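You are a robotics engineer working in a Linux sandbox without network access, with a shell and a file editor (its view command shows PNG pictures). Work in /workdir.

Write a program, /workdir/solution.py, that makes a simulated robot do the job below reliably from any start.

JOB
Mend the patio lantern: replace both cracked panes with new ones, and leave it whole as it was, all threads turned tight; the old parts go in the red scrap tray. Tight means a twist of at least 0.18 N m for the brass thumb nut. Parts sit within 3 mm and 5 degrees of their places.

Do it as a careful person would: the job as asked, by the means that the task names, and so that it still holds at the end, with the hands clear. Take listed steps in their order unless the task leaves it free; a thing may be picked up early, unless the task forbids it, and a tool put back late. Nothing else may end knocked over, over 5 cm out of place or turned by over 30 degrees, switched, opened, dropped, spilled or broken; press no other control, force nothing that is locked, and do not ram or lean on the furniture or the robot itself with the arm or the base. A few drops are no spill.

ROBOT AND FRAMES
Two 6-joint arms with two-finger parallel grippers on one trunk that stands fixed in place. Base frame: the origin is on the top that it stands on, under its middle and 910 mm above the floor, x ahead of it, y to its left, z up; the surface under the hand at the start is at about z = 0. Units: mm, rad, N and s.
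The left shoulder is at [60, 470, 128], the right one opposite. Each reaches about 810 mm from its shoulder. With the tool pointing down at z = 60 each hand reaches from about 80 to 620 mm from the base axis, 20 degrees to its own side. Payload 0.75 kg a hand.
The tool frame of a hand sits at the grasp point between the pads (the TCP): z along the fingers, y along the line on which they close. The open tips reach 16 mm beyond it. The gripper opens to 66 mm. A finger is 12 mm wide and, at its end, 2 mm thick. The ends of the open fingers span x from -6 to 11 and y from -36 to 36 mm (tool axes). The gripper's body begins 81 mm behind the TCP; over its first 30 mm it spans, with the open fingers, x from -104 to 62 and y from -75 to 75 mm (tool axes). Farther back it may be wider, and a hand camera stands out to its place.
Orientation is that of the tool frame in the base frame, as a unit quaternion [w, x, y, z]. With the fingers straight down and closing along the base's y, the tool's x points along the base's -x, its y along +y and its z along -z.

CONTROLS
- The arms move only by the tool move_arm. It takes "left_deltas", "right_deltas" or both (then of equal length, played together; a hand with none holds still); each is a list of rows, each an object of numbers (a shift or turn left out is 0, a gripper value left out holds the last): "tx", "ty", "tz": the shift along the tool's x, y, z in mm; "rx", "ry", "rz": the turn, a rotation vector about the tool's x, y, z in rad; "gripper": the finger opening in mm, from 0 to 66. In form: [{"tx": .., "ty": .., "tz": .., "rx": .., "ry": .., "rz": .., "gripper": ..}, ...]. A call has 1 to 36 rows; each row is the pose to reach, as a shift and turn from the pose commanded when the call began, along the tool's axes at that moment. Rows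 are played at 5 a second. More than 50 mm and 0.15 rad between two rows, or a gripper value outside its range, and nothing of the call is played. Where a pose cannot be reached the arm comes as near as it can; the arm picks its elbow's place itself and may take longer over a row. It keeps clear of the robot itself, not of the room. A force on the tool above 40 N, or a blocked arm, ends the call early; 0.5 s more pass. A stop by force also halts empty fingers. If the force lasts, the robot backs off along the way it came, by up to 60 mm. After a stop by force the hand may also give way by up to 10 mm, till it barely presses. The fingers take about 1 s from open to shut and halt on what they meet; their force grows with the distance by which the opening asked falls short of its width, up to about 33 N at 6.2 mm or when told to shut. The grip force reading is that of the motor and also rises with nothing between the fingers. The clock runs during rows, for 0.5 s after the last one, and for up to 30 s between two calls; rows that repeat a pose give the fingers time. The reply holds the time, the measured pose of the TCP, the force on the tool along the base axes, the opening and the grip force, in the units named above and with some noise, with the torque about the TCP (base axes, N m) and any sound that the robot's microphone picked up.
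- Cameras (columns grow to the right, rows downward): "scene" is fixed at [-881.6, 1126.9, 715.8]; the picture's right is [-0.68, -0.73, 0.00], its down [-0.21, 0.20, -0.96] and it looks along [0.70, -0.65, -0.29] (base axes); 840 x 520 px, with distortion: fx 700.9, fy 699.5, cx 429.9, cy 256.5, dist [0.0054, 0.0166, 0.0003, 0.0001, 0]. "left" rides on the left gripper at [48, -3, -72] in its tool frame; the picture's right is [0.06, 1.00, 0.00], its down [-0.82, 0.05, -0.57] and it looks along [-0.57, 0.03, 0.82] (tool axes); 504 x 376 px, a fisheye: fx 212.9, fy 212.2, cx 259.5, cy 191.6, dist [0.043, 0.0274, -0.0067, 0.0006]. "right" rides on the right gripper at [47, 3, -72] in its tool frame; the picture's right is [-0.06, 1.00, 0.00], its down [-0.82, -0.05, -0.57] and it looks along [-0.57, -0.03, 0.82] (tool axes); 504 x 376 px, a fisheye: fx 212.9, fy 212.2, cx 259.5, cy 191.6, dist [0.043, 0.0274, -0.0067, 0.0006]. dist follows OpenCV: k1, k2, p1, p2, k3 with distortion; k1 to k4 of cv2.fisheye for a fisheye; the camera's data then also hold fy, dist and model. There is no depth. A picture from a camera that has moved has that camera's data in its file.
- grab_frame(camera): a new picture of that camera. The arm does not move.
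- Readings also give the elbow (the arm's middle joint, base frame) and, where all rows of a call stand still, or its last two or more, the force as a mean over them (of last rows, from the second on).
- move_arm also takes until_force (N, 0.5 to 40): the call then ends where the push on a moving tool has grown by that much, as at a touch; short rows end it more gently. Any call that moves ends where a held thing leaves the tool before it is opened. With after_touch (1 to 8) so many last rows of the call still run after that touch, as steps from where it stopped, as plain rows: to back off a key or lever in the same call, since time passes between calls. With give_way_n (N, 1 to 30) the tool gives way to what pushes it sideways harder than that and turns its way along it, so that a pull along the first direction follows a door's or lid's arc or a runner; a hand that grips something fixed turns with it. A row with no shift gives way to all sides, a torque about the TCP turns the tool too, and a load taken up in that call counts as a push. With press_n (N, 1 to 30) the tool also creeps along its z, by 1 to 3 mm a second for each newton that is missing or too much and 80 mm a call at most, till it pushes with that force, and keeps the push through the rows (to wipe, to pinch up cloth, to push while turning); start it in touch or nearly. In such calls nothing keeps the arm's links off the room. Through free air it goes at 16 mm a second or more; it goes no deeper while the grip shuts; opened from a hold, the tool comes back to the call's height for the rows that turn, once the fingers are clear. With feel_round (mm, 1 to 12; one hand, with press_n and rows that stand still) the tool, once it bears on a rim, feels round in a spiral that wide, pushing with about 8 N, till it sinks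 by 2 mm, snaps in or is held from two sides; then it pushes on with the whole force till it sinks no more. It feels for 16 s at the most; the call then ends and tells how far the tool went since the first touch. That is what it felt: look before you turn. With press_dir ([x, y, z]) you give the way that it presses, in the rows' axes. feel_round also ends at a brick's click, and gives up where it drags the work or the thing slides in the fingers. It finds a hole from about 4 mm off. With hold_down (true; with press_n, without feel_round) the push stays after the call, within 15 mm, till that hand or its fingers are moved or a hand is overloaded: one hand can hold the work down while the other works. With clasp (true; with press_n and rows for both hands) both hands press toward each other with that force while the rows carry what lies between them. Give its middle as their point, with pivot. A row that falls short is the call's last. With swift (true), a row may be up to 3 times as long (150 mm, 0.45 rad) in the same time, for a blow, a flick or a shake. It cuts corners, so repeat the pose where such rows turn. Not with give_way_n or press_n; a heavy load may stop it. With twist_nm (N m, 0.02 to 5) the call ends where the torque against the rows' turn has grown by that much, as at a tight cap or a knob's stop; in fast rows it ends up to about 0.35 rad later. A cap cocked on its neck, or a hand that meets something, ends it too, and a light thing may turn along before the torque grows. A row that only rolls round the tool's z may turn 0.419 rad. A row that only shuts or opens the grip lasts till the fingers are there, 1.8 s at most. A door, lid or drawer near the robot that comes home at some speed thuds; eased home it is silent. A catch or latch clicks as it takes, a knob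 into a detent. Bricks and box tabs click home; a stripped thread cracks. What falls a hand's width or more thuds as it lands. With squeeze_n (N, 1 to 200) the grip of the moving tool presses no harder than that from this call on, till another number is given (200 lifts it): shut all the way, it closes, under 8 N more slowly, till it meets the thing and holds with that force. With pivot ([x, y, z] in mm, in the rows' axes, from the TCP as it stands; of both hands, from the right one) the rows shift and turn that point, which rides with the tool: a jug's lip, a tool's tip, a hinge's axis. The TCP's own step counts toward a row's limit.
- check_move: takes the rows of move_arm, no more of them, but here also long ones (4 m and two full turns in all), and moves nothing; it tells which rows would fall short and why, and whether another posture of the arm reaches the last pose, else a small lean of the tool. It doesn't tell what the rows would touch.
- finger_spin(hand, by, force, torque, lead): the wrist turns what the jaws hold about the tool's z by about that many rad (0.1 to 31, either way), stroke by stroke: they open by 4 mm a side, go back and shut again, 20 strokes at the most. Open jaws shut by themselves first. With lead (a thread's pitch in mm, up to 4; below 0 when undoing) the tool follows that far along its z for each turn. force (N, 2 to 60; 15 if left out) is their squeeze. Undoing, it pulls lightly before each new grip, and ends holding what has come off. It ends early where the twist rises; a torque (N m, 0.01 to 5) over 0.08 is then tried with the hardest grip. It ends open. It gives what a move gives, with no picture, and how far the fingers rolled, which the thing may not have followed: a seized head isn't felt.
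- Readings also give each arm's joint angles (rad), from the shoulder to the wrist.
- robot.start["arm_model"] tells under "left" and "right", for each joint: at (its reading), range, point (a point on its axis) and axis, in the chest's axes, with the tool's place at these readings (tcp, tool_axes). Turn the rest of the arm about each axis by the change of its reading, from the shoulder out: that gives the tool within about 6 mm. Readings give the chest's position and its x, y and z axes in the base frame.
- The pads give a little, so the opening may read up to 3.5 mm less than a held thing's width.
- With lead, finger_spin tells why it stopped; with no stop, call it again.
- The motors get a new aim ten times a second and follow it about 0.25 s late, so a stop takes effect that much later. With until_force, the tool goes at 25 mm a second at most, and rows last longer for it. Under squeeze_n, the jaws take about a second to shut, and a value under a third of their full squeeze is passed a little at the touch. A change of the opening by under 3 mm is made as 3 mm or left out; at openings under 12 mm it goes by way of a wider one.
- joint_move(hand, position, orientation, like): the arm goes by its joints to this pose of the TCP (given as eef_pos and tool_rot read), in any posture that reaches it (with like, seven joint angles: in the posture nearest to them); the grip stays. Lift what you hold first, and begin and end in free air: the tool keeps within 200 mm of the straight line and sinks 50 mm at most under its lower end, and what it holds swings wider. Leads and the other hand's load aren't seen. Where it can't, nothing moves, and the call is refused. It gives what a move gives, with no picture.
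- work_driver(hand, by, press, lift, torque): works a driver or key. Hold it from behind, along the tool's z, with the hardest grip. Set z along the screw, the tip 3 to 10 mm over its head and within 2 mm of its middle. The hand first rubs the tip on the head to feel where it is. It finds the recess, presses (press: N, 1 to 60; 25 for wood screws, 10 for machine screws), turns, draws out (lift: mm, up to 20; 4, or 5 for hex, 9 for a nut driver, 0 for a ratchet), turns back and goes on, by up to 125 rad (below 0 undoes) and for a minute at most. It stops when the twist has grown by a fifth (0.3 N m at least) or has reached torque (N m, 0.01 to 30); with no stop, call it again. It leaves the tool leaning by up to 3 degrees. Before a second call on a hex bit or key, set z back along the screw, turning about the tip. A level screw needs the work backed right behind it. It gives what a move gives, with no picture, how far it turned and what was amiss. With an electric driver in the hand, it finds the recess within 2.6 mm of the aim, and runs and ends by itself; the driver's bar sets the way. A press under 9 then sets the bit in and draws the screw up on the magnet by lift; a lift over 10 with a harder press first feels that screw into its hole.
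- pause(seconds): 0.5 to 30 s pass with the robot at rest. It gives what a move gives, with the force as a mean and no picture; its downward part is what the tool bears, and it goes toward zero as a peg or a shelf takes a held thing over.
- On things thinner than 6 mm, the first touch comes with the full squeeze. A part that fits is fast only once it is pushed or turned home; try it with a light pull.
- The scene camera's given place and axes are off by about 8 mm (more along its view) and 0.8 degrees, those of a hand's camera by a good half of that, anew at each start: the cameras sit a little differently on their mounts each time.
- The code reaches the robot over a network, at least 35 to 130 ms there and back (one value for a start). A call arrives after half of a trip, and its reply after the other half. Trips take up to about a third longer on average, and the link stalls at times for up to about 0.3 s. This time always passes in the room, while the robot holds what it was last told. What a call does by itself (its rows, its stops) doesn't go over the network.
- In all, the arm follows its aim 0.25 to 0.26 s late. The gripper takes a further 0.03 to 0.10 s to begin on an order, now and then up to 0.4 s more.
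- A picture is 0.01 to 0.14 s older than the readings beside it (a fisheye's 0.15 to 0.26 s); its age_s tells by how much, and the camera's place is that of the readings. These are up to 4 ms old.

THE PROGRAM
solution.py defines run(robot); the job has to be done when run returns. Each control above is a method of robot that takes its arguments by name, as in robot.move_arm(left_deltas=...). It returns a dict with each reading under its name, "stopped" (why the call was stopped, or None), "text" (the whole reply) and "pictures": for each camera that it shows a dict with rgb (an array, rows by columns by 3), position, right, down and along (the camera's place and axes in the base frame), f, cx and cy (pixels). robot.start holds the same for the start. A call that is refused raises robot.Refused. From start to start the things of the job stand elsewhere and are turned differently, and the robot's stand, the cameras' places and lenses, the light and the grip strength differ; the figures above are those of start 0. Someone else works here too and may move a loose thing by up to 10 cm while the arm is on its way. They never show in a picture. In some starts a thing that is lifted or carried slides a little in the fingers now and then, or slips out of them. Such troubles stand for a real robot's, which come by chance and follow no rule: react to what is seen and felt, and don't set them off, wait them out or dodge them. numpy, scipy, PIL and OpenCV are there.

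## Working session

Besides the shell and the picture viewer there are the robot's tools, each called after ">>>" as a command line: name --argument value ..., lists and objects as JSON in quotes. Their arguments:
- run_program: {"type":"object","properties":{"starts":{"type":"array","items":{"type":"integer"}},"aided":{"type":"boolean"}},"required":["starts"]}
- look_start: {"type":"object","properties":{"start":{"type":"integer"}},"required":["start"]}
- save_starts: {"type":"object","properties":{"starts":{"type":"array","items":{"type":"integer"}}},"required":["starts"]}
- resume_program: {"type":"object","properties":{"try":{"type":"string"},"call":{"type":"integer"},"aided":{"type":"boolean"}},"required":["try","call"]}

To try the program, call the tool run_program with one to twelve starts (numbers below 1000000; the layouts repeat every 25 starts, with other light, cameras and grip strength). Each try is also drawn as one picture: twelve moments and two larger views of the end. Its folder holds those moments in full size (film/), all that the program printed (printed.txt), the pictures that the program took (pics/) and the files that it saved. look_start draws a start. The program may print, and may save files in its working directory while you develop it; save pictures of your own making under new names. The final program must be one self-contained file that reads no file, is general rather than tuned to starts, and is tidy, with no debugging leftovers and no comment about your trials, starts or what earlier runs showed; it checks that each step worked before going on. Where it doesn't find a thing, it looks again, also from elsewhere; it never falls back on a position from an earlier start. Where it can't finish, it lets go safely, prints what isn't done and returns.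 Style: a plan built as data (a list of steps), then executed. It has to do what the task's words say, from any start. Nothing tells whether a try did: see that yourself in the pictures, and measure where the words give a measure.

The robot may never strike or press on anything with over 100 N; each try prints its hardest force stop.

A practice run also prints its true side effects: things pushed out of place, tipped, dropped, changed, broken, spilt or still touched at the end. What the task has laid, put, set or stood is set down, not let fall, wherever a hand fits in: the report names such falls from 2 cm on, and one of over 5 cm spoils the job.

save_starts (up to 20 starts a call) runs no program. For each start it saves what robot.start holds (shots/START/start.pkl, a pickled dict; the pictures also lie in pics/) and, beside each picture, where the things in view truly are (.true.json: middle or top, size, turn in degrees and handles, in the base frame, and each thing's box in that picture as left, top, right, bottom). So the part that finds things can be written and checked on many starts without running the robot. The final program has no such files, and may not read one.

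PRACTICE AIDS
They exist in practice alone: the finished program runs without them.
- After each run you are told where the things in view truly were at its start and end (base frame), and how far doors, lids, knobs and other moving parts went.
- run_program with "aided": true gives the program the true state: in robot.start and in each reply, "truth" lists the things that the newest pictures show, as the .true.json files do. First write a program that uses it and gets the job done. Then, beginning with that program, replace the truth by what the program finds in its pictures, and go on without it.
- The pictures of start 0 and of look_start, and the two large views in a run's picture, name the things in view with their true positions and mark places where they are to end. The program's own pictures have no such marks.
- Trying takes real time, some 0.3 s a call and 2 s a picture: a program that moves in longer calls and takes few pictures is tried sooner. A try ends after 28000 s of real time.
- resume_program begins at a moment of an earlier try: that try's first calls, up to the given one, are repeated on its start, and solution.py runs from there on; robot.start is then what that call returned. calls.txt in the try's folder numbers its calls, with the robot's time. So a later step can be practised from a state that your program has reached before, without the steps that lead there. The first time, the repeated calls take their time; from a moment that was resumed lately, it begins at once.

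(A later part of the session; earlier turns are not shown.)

```bash
cd /workdir && cat src/i_parts.py src/c_models.py
```

```text
# ------------------------------------------------------- roof, frame and nuts

STROKE, STROKE_RISE, NUT_START = 5.48, 0.87, 6.0
TIGHT = 0.30
AIMS = [(0, 0)] + [(1.8 * np.cos(angle), 1.8 * np.sin(angle)) for angle in np.array([0, 2, 4, 1, 3, 5]) * np.pi / 3]


def seat_of(world, name):
    return world.poses["lantern"] @ world.seat(name)


def serves_at_seat(world, arm, name, grasp):
    """Whether a part held like this can be put on the lantern."""
    poses = [shift(z=rise) @ seat_of(world, name) @ grasp for rise in (0, 30)]
    return lean_of(grasp) < 8 * DEG and (KINDS[name] is NUT or world.handiest(arm, [poses], 40, FIXTURES) is not None)


def part_grasp(world, arm, name, T):
    """The tool pose to take a part at T with, or None; if possible one that also serves at the part's seat."""
    floor = as_load(name, T).balls[:, 2].min()
    tips = [(x, y * PARTS[name].opening / 2, 14.45) for x, y in product((-3, 9), (-1, 1))]
    tools = [T @ G @ around(PADS, Y, lean * DEG) for lean, G in product(range(-180, 180, 10), PARTS[name].grasps)]
    tools = [shift(z=max(floor + 1 - carry(P, tips)[:, 2].min(), 0)) @ P
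             for P in tools if lean_of(P) < LEAN and abs(P[2, 1]) < 0.45]
    boxes = world.obstacles((name, "tray", "lantern") if floor > 100 else (name, "tray"))
    boxes = [(B, hull) for B, hull in boxes + world.tray_rims() + world.studs() if B[2, 3] + hull[3] > floor + 5]
    costs = [5 * lean_of(G) + 2 * (not serves_at_seat(world, arm, name, G))
             + 0.01 * apart(seat_of(world, name) @ G, pose(shoulder(arm.side))) for G in (inv(T) @ P for P in tools)]
    index = world.handiest(arm, [[P, shift(z=28) @ P] for P in tools], PARTS[name].opening, boxes, costs, 1.5)
    return None if index is None else tools[index]


def park(world):
    """Set the parts that the hands hold down on the table, and note where they are."""
    for arm in (arm for arm in world.arms if arm.load and arm.load.name in SEATS):
        name, T = arm.load.name, free_place(world, arm)
        place = T @ arm.load.pose
        world.travel(arm, arm.above(T, PARTS[name].rise))
        measure_load(world, arm.look())
        touch_down(arm, place @ inv(arm.load.pose))
        world.poses[name] = shift(*(arm.tool @ arm.load.pose - place)[:2, 3], 1.0) @ place
        let_go(arm, 62)
        locate(world, arm, name)
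    world.rest(world.other(world.worker))


def take_up(world, name):
    """Take a loose part from where it lies, with the working hand if that gets at it."""
    arm, part = world.worker, PARTS[name]
    world.rest(world.other(arm))
    if part_grasp(world, arm, name, world.poses[name]) is None:
        world.rest(arm)
        arm = world.other(arm)
    approach(world, arm, name, lambda T: part_grasp(world, arm, name, T), 62, part.opening,
             Z * (-20 if KINDS[name] is NUT else 0))
    seize(arm, name, world.poses[name])
    del world.poses[name]
    world.fallen.discard(name)
    lift(arm, part.rise, part.rise / 2)


def fetch(world, name):
    """Get a parked part into the working hand as its seat needs it, setting it down anew until it is held so."""
    arm = world.worker
    for _ in range(6):
        park(world)
        take_up(world, name)
        if arm.load and serves_at_seat(world, arm, name, inv(arm.load.pose)):
            return
    raise Trouble(f"the {name} can't be taken as it has to be held")


def note_fall(world, name, T):
    """A part has slipped from the fingers at T: it is to be looked for below, on the lantern or on the table."""
    over_lantern = np.abs(carry(inv(world.poses["lantern"]), T[:3, 3])[:2]).max() < 80
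    world.poses[name] = flat(*T[:2, 3], SEATS[name][2, 3] + 8 if over_lantern else 0, yaw_of(T))
    world.fallen.add(name)


def gather_fallen(world):
    """Find each part that has fallen, and park it properly."""
    for name in list(world.fallen):
        locate(world, world.worker, name, here=False)
        take_up(world, name)
        park(world)


def lift_off(world, name):
    """Take the roof or the frame off the studs and park it."""
    arm = world.worker
    if name in world.mounted:
        approach(world, arm, "lantern", lambda L: part_grasp(world, arm, name, L @ SEATS[name]), 55,
                 PARTS[name].opening, SEATS[name][:3, 3])
        seize(arm, name, seat_of(world, name))
        del world.mounted[name]
        lift(arm, 50, STUD_TIP + 3 - SEATS[name][2, 3])
    park(world)


def thread_on(world, arm, name, offset):
    """Lower the part in the hand over the studs, feeling for them where it is held up; False if it doesn't go on."""
    height, point = STUD_TIP - SEATS[name][2, 3], arm.load.pose[:3, 3]
    seat = seat_of(world, name)
    if KINDS[name] is NUT:
        seat = flat(*seat[:3, 3], yaw_of(arm.tool @ arm.load.pose))
    T = shift(*offset) @ seat @ inv(arm.load.pose)
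    arm.line(shift(z=height + 11) @ T, 4)
    end = NUT_START if KINDS[name] is NUT else 0.0
    for stage, rise in enumerate((height - 3.5, end + 3) if height - end > 10 else (height - 3.5,)):
        slip = sink(arm, shift(z=rise) @ T, point, [spiral(2.5)] * (stage + 1), steer=stage == 0)
        if slip is None:
            return False
        T = slip @ T
    return not descend(arm, shift(z=end - 4) @ T, point)


def put_back(world, name):
    """Put a parked part on the studs again. Roof and frame hide the lantern, so it is looked at before."""
    arm, is_nut = world.worker, KINDS[name] is NUT
    focus = SEATS[name][:3, 3] * (1, 1, 0) + Z * 160
    rise = STUD_TIP + 14 - SEATS[name][2, 3]

    def target(L):
        T = L @ SEATS[name] @ inv(arm.load.pose)
        return with_roll(arm, T, np.clip(arm.joints[5], -2, 2)) if is_nut else T

    if name in world.mounted:
        return
    if not is_nut:
        park(world)
        hover(world, arm, "lantern", lambda L: part_grasp(world, arm, name, L @ SEATS[name]), rise, 66, focus)
    fetch(world, name)
    for offset in AIMS:
        if is_nut:
            hover(world, arm, "lantern", target, rise, None, focus)
        else:
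            world.travel(arm, arm.above(target(world.poses["lantern"]), rise))
        if not measure_load(world, arm.view if is_nut else arm.look()):
            raise Trouble(f"the {name} is not to be made out in the hand")
        if thread_on(world, arm, name, offset):
            world.mounted[name] = NUT_START if is_nut else 0.0
            let_go(arm, 40)
            return
        lift(arm, 20)
    raise Trouble(f"the {name} doesn't go on the studs")


def reach_for_nut(world, arm, name, roll):
    """Bring the open fingers round a nut on its stud; returns the tool pose for the nut when it is run down."""
    grasp = world.seat(name) @ NUT_PART.grasps[0]
    T = approach(world, arm, "lantern", lambda L: with_roll(arm, L @ grasp, roll), 34, 36, grasp[:3, 3])
    return shift(z=-world.mounted[name]) @ T


def grip_nut(arm, name, squeeze=200):
    if abs(arm.grip(0, squeeze) - NUT_PART.width) > 4:
        raise Trouble(f"the fingers have missed the {name}")


def felt_place(T, touches):
    """Shift a tool pose onto a nut. Each touch, a pose of the shut fingers, tells where it is along their line."""
    lines = np.array([touch[:2, 1] for touch in touches])
    gaps = [touch[:2, 1] @ (touch - T)[:2, 3] for touch in touches]
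    return shift(*np.linalg.solve(lines.T @ lines + 0.1 * np.eye(2), lines.T @ gaps)) @ T


def comes_free(arm):
    """Pull lightly at what the fingers hold."""
    here, height = arm.joints, arm.tool[2, 3]
    up = arm.need(shift(z=5) @ arm.tool)
    arm.follow([up, up], relax=False)
    if arm.tool[2, 3] - height > 1.5 and arm.bearing > -TOUCH:
        return True
    arm.follow([here], lead=0)
    return False


def unscrew(world, name):
    """Turn a nut off its stud and park it."""
    arm = world.worker
    if name in world.mounted:
        T = reach_for_nut(world, arm, name, STROKE / 2)
        for stroke in range(14):
            grip_nut(arm, name, 15 if stroke else 200)
            gripped = arm.tool
            arm.roll(-STROKE)
            T = felt_place(T, [gripped, arm.tool])
            world.mounted[name] = min(world.mounted[name] + STROKE_RISE, NUT_START)
            if world.mounted[name] == NUT_START and comes_free(arm):
                break
            arm.grip(34)
            arm.roll(STROKE)
            arm.settle(shift(z=world.mounted[name]) @ T, 1.0)
        else:
            raise Trouble(f"the {name} doesn't come off")
        seize(arm, name, arm.tool @ inv(NUT_PART.grasps[0]))
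        del world.mounted[name]
        lift(arm, 18)
    park(world)


def resisting_twist(arm):
    return -arm.reading("torque") @ arm.tool[:3, 2]


def snug_up(arm):
    """Turn on in small steps; True once the twist shows the nut to be tight."""
    twists = []
    while arm.joints[5] < JOINT_HIGH[5] - 0.1:
        arm.roll(0.04 if twists and twists[-1] > 0.2 else 0.08)
        twists.append(resisting_twist(arm))
        if len(twists) >= 2 and np.mean(twists[-2:]) > TIGHT:
            return True
        if len(twists) >= 8 and np.mean(twists[-4:]) > 0.24 and np.mean(twists[-4:]) < np.mean(twists[-8:-4]) + 0.02:
            return True
        if len(twists) >= 6 and max(twists[-3:]) < 0.1:
            return False
    return False


def tighten(world, name):
    """Run a nut down its stud and turn it tight."""
    arm = world.worker
    T = reach_for_nut(world, arm, name, -STROKE / 2)
    seated = False
    for _ in range(18):
        grip_nut(arm, name)
        gripped = arm.tool
        if seated and snug_up(arm):
            if world.mounted[name] > 2.5:
                raise Trouble(f"the {name} jams before it is down")
            world.mounted[name] = 0.0
            arm.grip(36)
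            lift(arm, 34)
            return
        seated = not seated and (not arm.roll(STROKE, twist_nm=0.12) or resisting_twist(arm) > 0.14)
        T = felt_place(T, [gripped, arm.tool])
        world.mounted[name] = max(world.mounted[name] - STROKE_RISE * (arm.joints[5] / STROKE + 0.5), 0.0)
        arm.grip(34)
        if not arm.anchored:
            arm.anchor()
        arm.roll(-STROKE / 2 - arm.joints[5])
        arm.settle(shift(z=world.mounted[name]) @ T, 0.8)
    raise Trouble(f"the {name} doesn't get tight")

# -------------------------------------------------------------------- models

STUD, STUD_TIP, POST_TOP = 52.5, 170.0, 143.0
PANE_HALF, PANE_HEIGHT, PANE_FLOOR = 46.5, 113.0, 28.0
SLOT_FLOOR, TRAY_FLOOR = 8.0, 4.0
WHEEL, NUT_RIMS = 11.5, ((6.5, 0), (12.6, 6), (12.6, 17))
CORNERS = np.array([(1, 1), (-1, 1), (-1, -1), (1, -1)])

# Where each part belongs in the lantern; a pane's frame is at the middle of its lower edge, with x along it.
SEATS = {"frame": shift(z=143), "roof": shift(z=153),
         "first nut": shift(STUD, STUD, 157), "second nut": shift(-STUD, -STUD, 157)}
WINDOWS = [about(Z, k * np.pi / 2) @ shift(0, -50, PANE_FLOOR) for k in range(4)]
SLOTS = [shift(0, y, SLOT_FLOOR) for y in (-25, 25)]


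def body_solids(at):
    solids = [Box("blue", at + (-70, -70, 0), at + (70, 70, 28), 2), Drum("wax", at, 21.05, 28, 73)]
    for x, y in CORNERS:
        post = at + (50 * x, 50 * y, 0)
        solids += [Box("blue", post + (-7, -7, 28), post + (7, 7, POST_TOP), traced=False),
                   Drum("brass", at + (STUD * x, STUD * y, 0), 2.92, POST_TOP, 168.7 if x == y else 149)]
    return solids


def frame_solids(at):
    bars = [((-64, -64), (64, -42)), ((-64, 42), (64, 64)), ((-64, -42), (-42, 42)), ((42, -42), (64, 42))]
    return [Box("copper", at + (*low, 0), at + (*high, 10)) for low, high in bars]


def roof_solids(at):
    return [Box("blue", at + (-74, -74, 0), at + (74, 74, 4)), Drum("blue", at, 17, 4, 57, traced=False)]


def nut_solids(at):
    return [Drum("brass", at, 12.55, 16.7, 16.8), Drum("brass", at, 12.5, 6, 16.7, traced=False),
            Drum("brass", at, 6.5, 0, 6, traced=False),
            Drum("hole", at, 3.2, 16.8, 16.9), Drum("hole", at, 3.2, -0.1, 0, traced=False)]


def nut_lie(tilt):
    """A nut that touches a level surface at this tilt, with the middle of its wheel over the origin."""
    depth = max(radius * abs(np.sin(tilt)) + (WHEEL - z) * np.cos(tilt) for radius, z in NUT_RIMS)
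    return shift(z=depth) @ about(Y, tilt) @ shift(z=-WHEEL)


def pane_solids(at):
    return [Box("glass", at + (-PANE_HALF, -1.5, 0), at + (PANE_HALF, 1.5, PANE_HEIGHT))]


def tray_solids(at):
    return [Box("red", at + (-120, -85, 0), at + (120, 85, 30))]


def block_solids(at):
    return [Box("wood", at + (-60, -55, 0), at + (60, 55, 34))]


# colour and height are those of the patch that gives a thing away; period is the turn that leaves it the same.
Kind = namedtuple("Kind", "solids colour height width period hull")
NUT = Kind(nut_solids, "nut", 11, 21, 0, [(12.6, 12.6, 6, 17), (6.5, 6.5, 0, 6)])
KINDS = {"lantern": Kind(body_solids, "blue", 110, 150, np.pi, [(70, 70, 0, 28), (57, 57, 28, 170)]),
         "frame": Kind(frame_solids, "copper", 8, 100, np.pi / 2, [(64, 64, 0, 10)]),
         "roof": Kind(roof_solids, "blue", 10, 148, np.pi / 2,
                      [(74, 74, 0, 4), (39, 16, 4, 20), (30, 30, 4, 20), (16, 39, 4, 20), (17, 17, 20, 72)]),
         "first nut": NUT, "second nut": NUT,
         "pane": Kind(pane_solids, "glass", 2, 100, np.pi, [(PANE_HALF, 1.5, 0, PANE_HEIGHT)]),
         "tray": Kind(tray_solids, "red", 18, 200, np.pi, [(120, 85, 0, 30)]),
         "block": Kind(block_solids, "wood", 25, 115, np.pi, [(60, 55, 0, 34), (47, 31, 34, 121)])}

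# A loose nut stands upright or upside down, rests on collar and wheel, or lies on its rim.
NUT_LIES = [nut_lie(0), nut_lie(np.pi)] + [about(Z, yaw * DEG) @ nut_lie(tilt * DEG)
                                           for tilt, yaw in product((45, 90), range(0, 360, 10))]

# Grasps are poses of the tool in a part's frame; width is what the fingers read on it; weight is in N;
# rise is how far it is lifted off the table, and room how far it is kept from other things on its way.
Part = namedtuple("Part", "grasps opening width weight rise room")
QUARTERS = [about(Z, k * np.pi / 2) for k in range(4)]
NUT_PART = Part([flat(0, 0, 18.5, k * np.pi / 4) @ DOWN for k in range(8)], 38, 23.5, 0.6, 24, 15)
PANE_GRASP = shift(11.5, 0, 99) @ about(X, np.pi)
PARTS = {"roof": Part([turn @ flat(0, 0, 43, np.pi / 4) @ DOWN for turn in QUARTERS], 60, 32.0, 3.0, 48, 25),
         "frame": Part([turn @ flat(53, 0, 15.5, way * np.pi / 2) @ DOWN for turn in QUARTERS for way in (1, -1)],
                       40, 21.0, 2.0, 48, 25),
         "first nut": NUT_PART, "second nut": NUT_PART,
         "pane": Part([PANE_GRASP], 24, 1.8, 0.7, 40, 25)}

MOUNT = {"left": pose((47.5, -2.97, -71.55), (-0.4908, -0.4614, 1.4590)),
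         "right": pose((47.4, 2.97, -71.40), (-0.4687, -0.4980, 1.5733))}
FINGER_LINES = [((8.68, 2.85, 12.29), (16.47, 19.69, -26.26), (1, 1, 0.3), 14),
                ((6.51, 0.02, 14.45), (0.0, -0.06, 14.21), (0, -1, 1), 5),
                ((-2.64, 0.29, 10.99), (-19.16, 4.92, -34.98), (-1, -1, 0), 16)]


def finger_edges(view, T, opening):
    parts = []
    for first, last, out, count in FINGER_LINES:
        for mirror in np.array([[1, -1, 1], [1, 1, 1]]):
            points = (np.linspace(first, last, count) + Y * opening / 2) * mirror
            parts.append((points, np.tile(unit(points[-1] - points[0]), (count, 1)),
                          np.tile(unit(out) * mirror, (count, 1))))
    points, tangents, outward = (np.concatenate(a) for a in zip(*parts))
    return Edges(view, T, points, tangents, outward, ["black"] * len(points))


def fit_mount(side, views):
    """The camera's pose in the tool frame, from pictures of the fingers at several openings."""
    def tool_in_camera(x):
        return inv(MOUNT[side] @ untwist(x))

    x = np.zeros(6)
    for reach in (30, 20, 12, 6, 3, 2):
        found = [finger_edges(view, tool_in_camera(x), view.opening).measure(reach) for view in views]
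        x, _ = robust_solve(lambda x: np.concatenate([edges.misfit(tool_in_camera(x)) for edges in found]), x,
                            np.array([5, 5, 5, 0.006, 0.006, 0.006]), max(reach / 5, 0.3), max(reach / 5, 0.6))
    return inv(tool_in_camera(x))
```

```bash
cd /workdir && cat src/j_panes.py src/k_plan.py src/l_run.py
```

```text
# --------------------------------------------------------------------- panes

BOTH_WAYS = (np.eye(4), about(Z, np.pi))
NEAR_CORNER, TILT = X * PANE_HALF, 3 * DEG
MEETING = np.array([330.0, 0.0, 420.0])


def corner_first(seat, height, along, tilt=TILT):
    """A pane over its seat, tilted so that its near corner is the lowest, at this height in the lantern."""
    return seat @ shift(along, 0, height - PANE_FLOOR) @ about(Y, tilt) @ pose(-NEAR_CORNER)


def window_seat(world, arm, L, window):
    """The place of a pane in a window; if the arm can, with the near corner at the long stud, where there is room."""
    seats = [WINDOWS[window] @ way for way in BOTH_WAYS]
    options = [[L @ P @ PANE_GRASP for P in (seat, corner_first(seat, 152, 45.3), seat @ shift(z=124))]
               for seat in seats]
    index = world.handiest(arm, options, 24, world.obstacles(("lantern",)),
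                           [float(np.prod(carry(seat, NEAR_CORNER)[:2]) < 0) for seat in seats])
    if index is None:
        raise Trouble("a window of the lantern is out of reach")
    return L @ seats[index]


def block_grasp(world, arm, block, slot, skip=()):
    """The tool pose to take a new pane with, leaning in the pane's plane as little as the reach allows."""
    grasps = [block @ SLOTS[slot] @ way @ PANE_GRASP @ about(Y, lean * DEG)
              for way, lean in product(BOTH_WAYS, range(-45, 46, 5))]
    obstacles = world.obstacles(("block", *skip))
    obstacles += [(block, (60, 55, 0, 34)), (block @ SLOTS[1 - slot], (47, 5, 0, 113))]
    index = world.handiest(arm, [[T, shift(z=36) @ T] for T in grasps], 24, obstacles,
                           [20 * lean_of(T) for T in grasps])
    return None if index is None else grasps[index]


def note_pane_fall(world, T):
    """A pane has slipped from the fingers at T: if that was in a slot or in a window, it stands there now."""
    def within(place, height):
        x, y, z = carry(inv(place), T[:3, 3])
        return max(abs(x), abs(y)) < 5 and z < height

    is_old = len(world.stocked) == len(SLOTS)
    world.stocked |= {k for k, slot in enumerate(SLOTS) if within(world.poses["block"] @ slot, 60)}
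    for k in [k for k in world.empty if within(world.poses["lantern"] @ WINDOWS[k], PANE_HEIGHT + 12 * is_old)]:
        world.empty.remove(k)
        if is_old:
            world.cracked.add(k)


def pull_pane(world, window):
    """Draw a cracked pane up out of its grooves."""
    arm = world.worker
    T = approach(world, arm, "lantern", lambda L: window_seat(world, arm, L, window) @ PANE_GRASP, 50, 24,
                 carry(WINDOWS[window], Z * PANE_HEIGHT))
    seize(arm, "pane", T @ inv(PANE_GRASP))
    world.cracked.remove(window)
    world.empty.add(window)
    T = arm.tool
    arm.follow(arm.straight(T, shift(z=12) @ T, 3) + arm.straight(shift(z=12) @ T, shift(z=123) @ T, 7))


def hand_over(world, giver):
    """Pass the pane to the other hand, which takes it by the opposite edge."""
    taker = world.other(giver)
    toward = -SIDE[giver.side] * Y
    panes = [pose(MEETING - toward * PANE_HEIGHT / 2, np.c_[up, np.cross(toward, up), toward]) for up in (Z, -Z)]
    world.rest(taker)
    first = world.handiest(giver, [[P @ inv(giver.load.pose)] for P in panes], 3, [TABLE])
    if first is None:
        raise Trouble("the hands can't meet")
    world.travel(giver, panes[first] @ inv(giver.load.pose))
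    flipped = [giver.tool @ giver.load.pose @ shift(z=PANE_HEIGHT) @ about(X, np.pi) @ way for way in BOTH_WAYS]
    second = world.handiest(taker, [[P @ PANE_GRASP @ shift(z=-70)] for P in flipped], 44, [TABLE])
    if second is None:
        raise Trouble("the hands can't meet")
    T = flipped[second] @ PANE_GRASP
    world.travel(taker, T @ shift(z=-70), 44)
    taker.line(T, 8)
    taker.settle(T, 1.5)
    seize(taker, "pane", flipped[second])
    giver.load = None
    giver.grip(44)
    giver.line(giver.tool @ shift(z=-60), 10)
    world.rest(giver)


def laying(foot, way, slope):
    """Tool poses to lay a pane down from its lower edge at foot: gripped, and then resting on the lower finger."""
    gripped = foot @ about(X, slope - np.pi / 2) @ way @ PANE_GRASP
    lower_pad = -33 * np.sign(gripped[2, 1]) * Y
    poses = [gripped]
    for angle, depth in zip(np.linspace(slope - 16 * DEG, 7.5 * DEG, 5)[1:], np.linspace(-9, 3, 5)[1:]):
        edge = carry(foot, PANE_HEIGHT * np.array([0, np.cos(angle), np.sin(angle)]))
        poses.append(pose(edge - carry(gripped, lower_pad + Z * depth)) @ gripped)
    return poses + [pose(22 * foot[:3, 1]) @ poses[-1]]


def tray_laying(world, arm, count):
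    """The handiest way for an arm to lay the first or second pane in the tray, or None."""
    tray = world.poses["tray"]
    floor = TRAY_FLOOR + 3 * (count - 1)
    options = []
    for yaw, slope, way in product(np.arange(0, 360, 15) * DEG, (45 * DEG, 55 * DEG, 65 * DEG), BOTH_WAYS):
        turn = about(Z, yaw)
        extent = np.abs(turn[:2, :2]) @ (PANE_HALF, PANE_HEIGHT / 2)
        middle = -(np.array([117, 82]) - 12 - extent) * np.clip(2 * turn[:2, 1], -1, 1)
        foot = tray @ shift(*middle, floor) @ turn @ shift(y=-PANE_HEIGHT / 2)
        if extent[1] < 70:
            poses = laying(foot, way, slope)
            options.append([poses[0], shift(z=45) @ poses[0], shift(z=50) @ poses[-1], *poses[1:]])
    load, arm.load = arm.load, None
    index = world.handiest(arm, options, 66, world.obstacles(("tray",))[1:] + world.tray_rims(),
                           [-3 * lean_of(poses[0]) for poses in options])
    arm.load = load
    return None if index is None else options[index]


def lay_in_tray(world, arm, count):
    """Stand the pane's far edge on the tray's floor and let it down on the lower finger."""
    poses = tray_laying(world, arm, count)
    if poses is None:
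        raise Trouble("the tray is out of reach")
    gripped, over, away, *lowering = poses
    world.travel(arm, over)
    touch_down(arm, gripped, 25)
    arm.load = None
    arm.follow([arm.joints], lead=0, relax=False)
    arm.grip(66)
    stops = [arm.tool, *lowering, away]
    arm.follow([q for first, last in zip(stops, stops[1:]) for q in arm.straight(first, last, 5)])


def panes_in_tray(world, arm):
    """Look into the tray and count the panes by how much they pale its red floor."""
    locate(world, arm, "tray", here=False)
    floor = list(product(range(-110, 111, 4), range(-75, 76, 4), [TRAY_FLOOR]))
    pixels = arm.view.project(carry(inv(arm.view.pose) @ world.poses["tray"], floor))
    rgb = arm.view.colours(pixels)
    paleness = rgb[:, 1:].mean(axis=1) / (rgb[:, 0] + 0.05)
    paleness[(likeness("black", rgb) > 0.5) | ~arm.view.inside(pixels)] = 1
    return np.digitize(paleness.mean(), (0.26, 0.42))


def scrap_pane(world, count):
    """Take a cracked pane out of the lantern and lay it in the tray, which then holds so many."""
    worker, helper = world.worker, world.other(world.worker)
    layer = next((arm for arm in (worker, helper) if tray_laying(world, arm, count)), None)
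    if layer is None:
        raise Trouble("the tray is out of reach")
    if len(world.cracked) > 2 - count:
        locate(world, layer, "tray", here=False)
        world.rest(helper)
        pull_pane(world, min(world.cracked))
    if worker.load and tray_laying(world, worker, count) is None:
        hand_over(world, worker)
    layer = next((arm for arm in (helper, worker) if arm.load), layer)
    if layer.load:
        lay_in_tray(world, layer, count)
    if panes_in_tray(world, layer) < count:
        raise Trouble("the pane is not to be seen in the tray")
    world.rest(helper)


def fetch_pane(world):
    """Take a new pane out of the block, with the working hand if that reaches it."""
    base = pose(shoulder(world.worker.side))
    slots = sorted(world.stocked, key=lambda k: apart(world.poses["block"] @ SLOTS[k], base))
    arm, slot = next(((arm, slot) for arm, slot in product((world.worker, world.other(world.worker)), slots)
                      if block_grasp(world, arm, world.poses["block"], slot) is not None), (None, None))
    if arm is None:
        raise Trouble("there is no new pane within reach")
    world.rest(world.other(arm))
    T = approach(world, arm, "block", lambda block: block_grasp(world, arm, block, slot), 50, 24,
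                 carry(SLOTS[slot], Z * 26))
    pane = world.poses["block"] @ SLOTS[slot]
    seize(arm, "pane", pane @ BOTH_WAYS[int(pane[:3, 0] @ T[:3, 0] < 0)])
    world.stocked.remove(slot)
    lift(arm, 60, 34)


def regrip(world, arm):
    """Stand the pane on the table between the loosened fingers and take it anew, square and at the right height."""
    T = free_place(world, arm)
    world.travel(arm, arm.above(T, 40))
    touch_down(arm, T, 25)
    pane, arm.load = levelled(arm.tool @ arm.load.pose, Z * 0), None
    pane[2, 3] = 0
    try:
        arm.follow([arm.joints], lead=0, relax=False)
        arm.grip(12)
        arm.line(pane @ PANE_GRASP, 5)
        arm.settle(pane @ PANE_GRASP)
    finally:
        seize(arm, "pane", pane)
    lift(arm, 50)


def pane_tint(view, T, height, along, across):
    """How bluish a view is on a level grid of points of the pane at T."""
    points = np.array([[(x, y, height) for x in along] for y in across])
    r, g, b = np.moveaxis(view.colours(view.project(carry(T, points))), -1, 0)
    return ((g + b) / 2 - r) / (r + g + b + 0.08)


def pane_ends(view, T):
    """By how much the lower and the upper edge of the pane show longer in a view than they would at T."""
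    along = np.arange(28, 66, 0.25)
    table = np.median(pane_tint(view, T, 0, along[len(along) // 2:], (-16, 16)))
    tint = pane_tint(view, T, 0, along, (-0.7, 0, 0.7)).mean(axis=0) - table
    lower = along[np.argmax(np.r_[tint[:-1], 0] < max(0.3 * np.median(tint[:12]), 0.013))]
    along = np.arange(34, 54, 0.25)
    tint = ndimage.gaussian_filter(pane_tint(view, T, PANE_HEIGHT, along, np.arange(-0.75, 0.8, 0.25)), (0, 2.5))
    sideways, lengthways = np.mean(np.gradient(tint), axis=1)
    upper = along[np.argmin(lengthways + 0.45 * np.abs(sideways))]
    return lower - PANE_HALF, upper - PANE_HALF


def measure_pane(world, arm):
    """Look at the pane in the hand against the bare table; True if it sits square and about where it should."""
    world.travel(arm, arm.above(free_place(world, arm), 120))
    lower, upper = pane_ends(arm.look(), inv(PANE_GRASP @ arm.mount))
    square = abs(upper - lower) < 2.0
    tilt = 0 if square else (upper - lower) / PANE_HEIGHT
    arm.load = as_load("pane", inv(PANE_GRASP) @ shift(lower) @ about(Y, tilt))
    return square and abs(lower) < 3.5


def square_up(world, arm, anew):
    """Make sure of how the pane sits in the hand."""
    for _ in range(4):
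        if anew or np.linalg.norm(rotvec(arm.load.pose @ PANE_GRASP)) > 2 * DEG:
            regrip(world, arm)
        if measure_pane(world, arm):
            return
        anew = True
    raise Trouble("the pane doesn't sit square in the hand")


def slide_in(world, arm, seat):
    """Lower the pane into its grooves, one corner after the other; False if it doesn't go in."""
    near = carry(arm.load.pose, NEAR_CORNER)
    across = [sweep(np.r_[seat[:2, 1], 0], width) for width in (2, 3.5)]
    swings = [sweep((0, 0, 0.5 / PANE_HALF), width) for width in (2, 3.5, 5)]

    def holding(height, along, tilt):
        return corner_first(seat, height, along, tilt) @ inv(arm.load.pose)

    arm.line(holding(153, 45.3, TILT), 4)
    for stage, searches in (((139, 45.3, TILT), across), ((138.5, 47.2, TILT), []), ((131.5, 47, TILT), swings)):
        slip = sink(arm, holding(*stage), near, searches, steer=searches is across)
        if slip is None:
            return False
        seat = slip @ seat
    for height, stride in ((120, 6), (46, 14), (20, 1.6)):
        if not descend(arm, holding(height, PANE_HALF, 0), near, stride, touch=8):
            return carry(arm.tool, near)[2] < seat[2, 3] + 6
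    return False


def fit_pane(world, count):
    """Put a new pane into an empty window, so that so many are fitted."""
    def target(L):
        return corner_first(window_seat(world, arm, L, window), 151, 45.3) @ inv(arm.load.pose)

    if len(world.empty) <= 2 - count:
        return
    arm, helper, window = world.worker, world.other(world.worker), min(world.empty)
    if not arm.load and not helper.load:
        fetch_pane(world)
    if not arm.load:
        hand_over(world, helper)
    for attempt, offset in enumerate((0, 0.9, -0.9, 0, 1.8, -1.8)):
        square_up(world, arm, attempt == 3)
        for rise in (36, 6):
            T = hover(world, arm, "lantern", target, rise, None, carry(WINDOWS[window], Z * 115))
        seat = min((world.poses["lantern"] @ WINDOWS[window] @ way for way in BOTH_WAYS),
                   key=lambda seat: -seat[:3, 0] @ T[:3, 0])
        if slide_in(world, arm, seat @ shift(y=offset)):
            world.empty.remove(window)
            let_go(arm, 55)
            return
        arm.line(corner_first(seat, 153, 45.3, 0) @ inv(arm.load.pose), 6)
    raise Trouble("a new pane doesn't go into its grooves")

# ---------------------------------------------------------------------- plan

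def clear_hands(world):
    for arm in world.arms:
        world.rest(arm)


Step = namedtuple("Step", "words action arguments")
PLAN = [Step("survey the table", survey, ()),
        Step("find the cracked panes", find_cracks, ()),
        Step("walk the lantern within reach", walk_within_reach, ()),
        Step("take off the first nut", unscrew, ("first nut",)),
        Step("take off the second nut", unscrew, ("second nut",)),
        Step("take off the roof", lift_off, ("roof",)),
        Step("take off the frame", lift_off, ("frame",)),
        Step("scrap the first cracked pane", scrap_pane, (1,)),
        Step("scrap the second cracked pane", scrap_pane, (2,)),
        Step("fit the first new pane", fit_pane, (1,)),
        Step("fit the second new pane", fit_pane, (2,)),
        Step("put back the frame", put_back, ("frame",)),
        Step("put back the roof", put_back, ("roof",)),
        Step("put back the first nut", put_back, ("first nut",)),
        Step("tighten the first nut", tighten, ("first nut",)),
        Step("put back the second nut", put_back, ("second nut",)),
        Step("tighten the second nut", tighten, ("second nut",)),
        Step("walk the lantern home", walk_home, ()),
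        Step("clear the hands", clear_hands, ())]


def back_off(world):
    """After a trouble, get both hands into free air."""
    for arm in world.arms:
        if not arm.anchored:
            arm.anchor()
        if world.gaps(arm, [arm.joints])[0] < 15 and not arm.load:
            arm.grip(min(arm.opening + 14, 66))
        for _ in range(3):
            if world.gaps(arm, [arm.joints])[0] < 15:
                lift(arm, 45, 30)


def look_round(world):
    """Look at all things anew, since one that is in the way may have been moved."""
    for name in list(world.poses):
        arm = min(world.arms, key=lambda arm: apart(world.poses[name], pose(shoulder(arm.side))))
        world.rest(world.other(arm))
        locate(world, arm, name, here=False)
    clear_hands(world)


def perform(world, step):
    """Try a step until it has worked; False if it won't."""
    for attempt in range(6):
        try:
            if attempt:
                back_off(world)
                gather_fallen(world)
            if attempt == 3:
                look_round(world)
            step.action(world, *step.arguments)
            return True
        except (Trouble, world.robot.Refused) as trouble:
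            print(f"{step.words}: {trouble}")
            if isinstance(trouble, Slip) and trouble.name == "pane":
                note_pane_fall(world, trouble.pose)
            elif isinstance(trouble, Slip):
                note_fall(world, trouble.name, trouble.pose)
    return False


def put_away(world):
    """Set down whatever the hands still hold: a pane in the tray, a part on the table."""
    for arm in world.arms:
        if arm.load and arm.load.name == "pane":
            if tray_laying(world, arm, 2) is None:
                hand_over(world, arm)
                arm = world.other(arm)
            lay_in_tray(world, arm, 2)
    if any(arm.load for arm in world.arms):
        park(world)


def run(robot):
    world = World(robot)
    for number, step in enumerate(PLAN):
        if not perform(world, step):
            for action in (back_off, put_away, clear_hands):
                perform(world, Step("let go safely", action, ()))
            print("Not done: " + "; ".join(later.words for later in PLAN[number:]) + ".")
            return
    print("The lantern is mended.")
```

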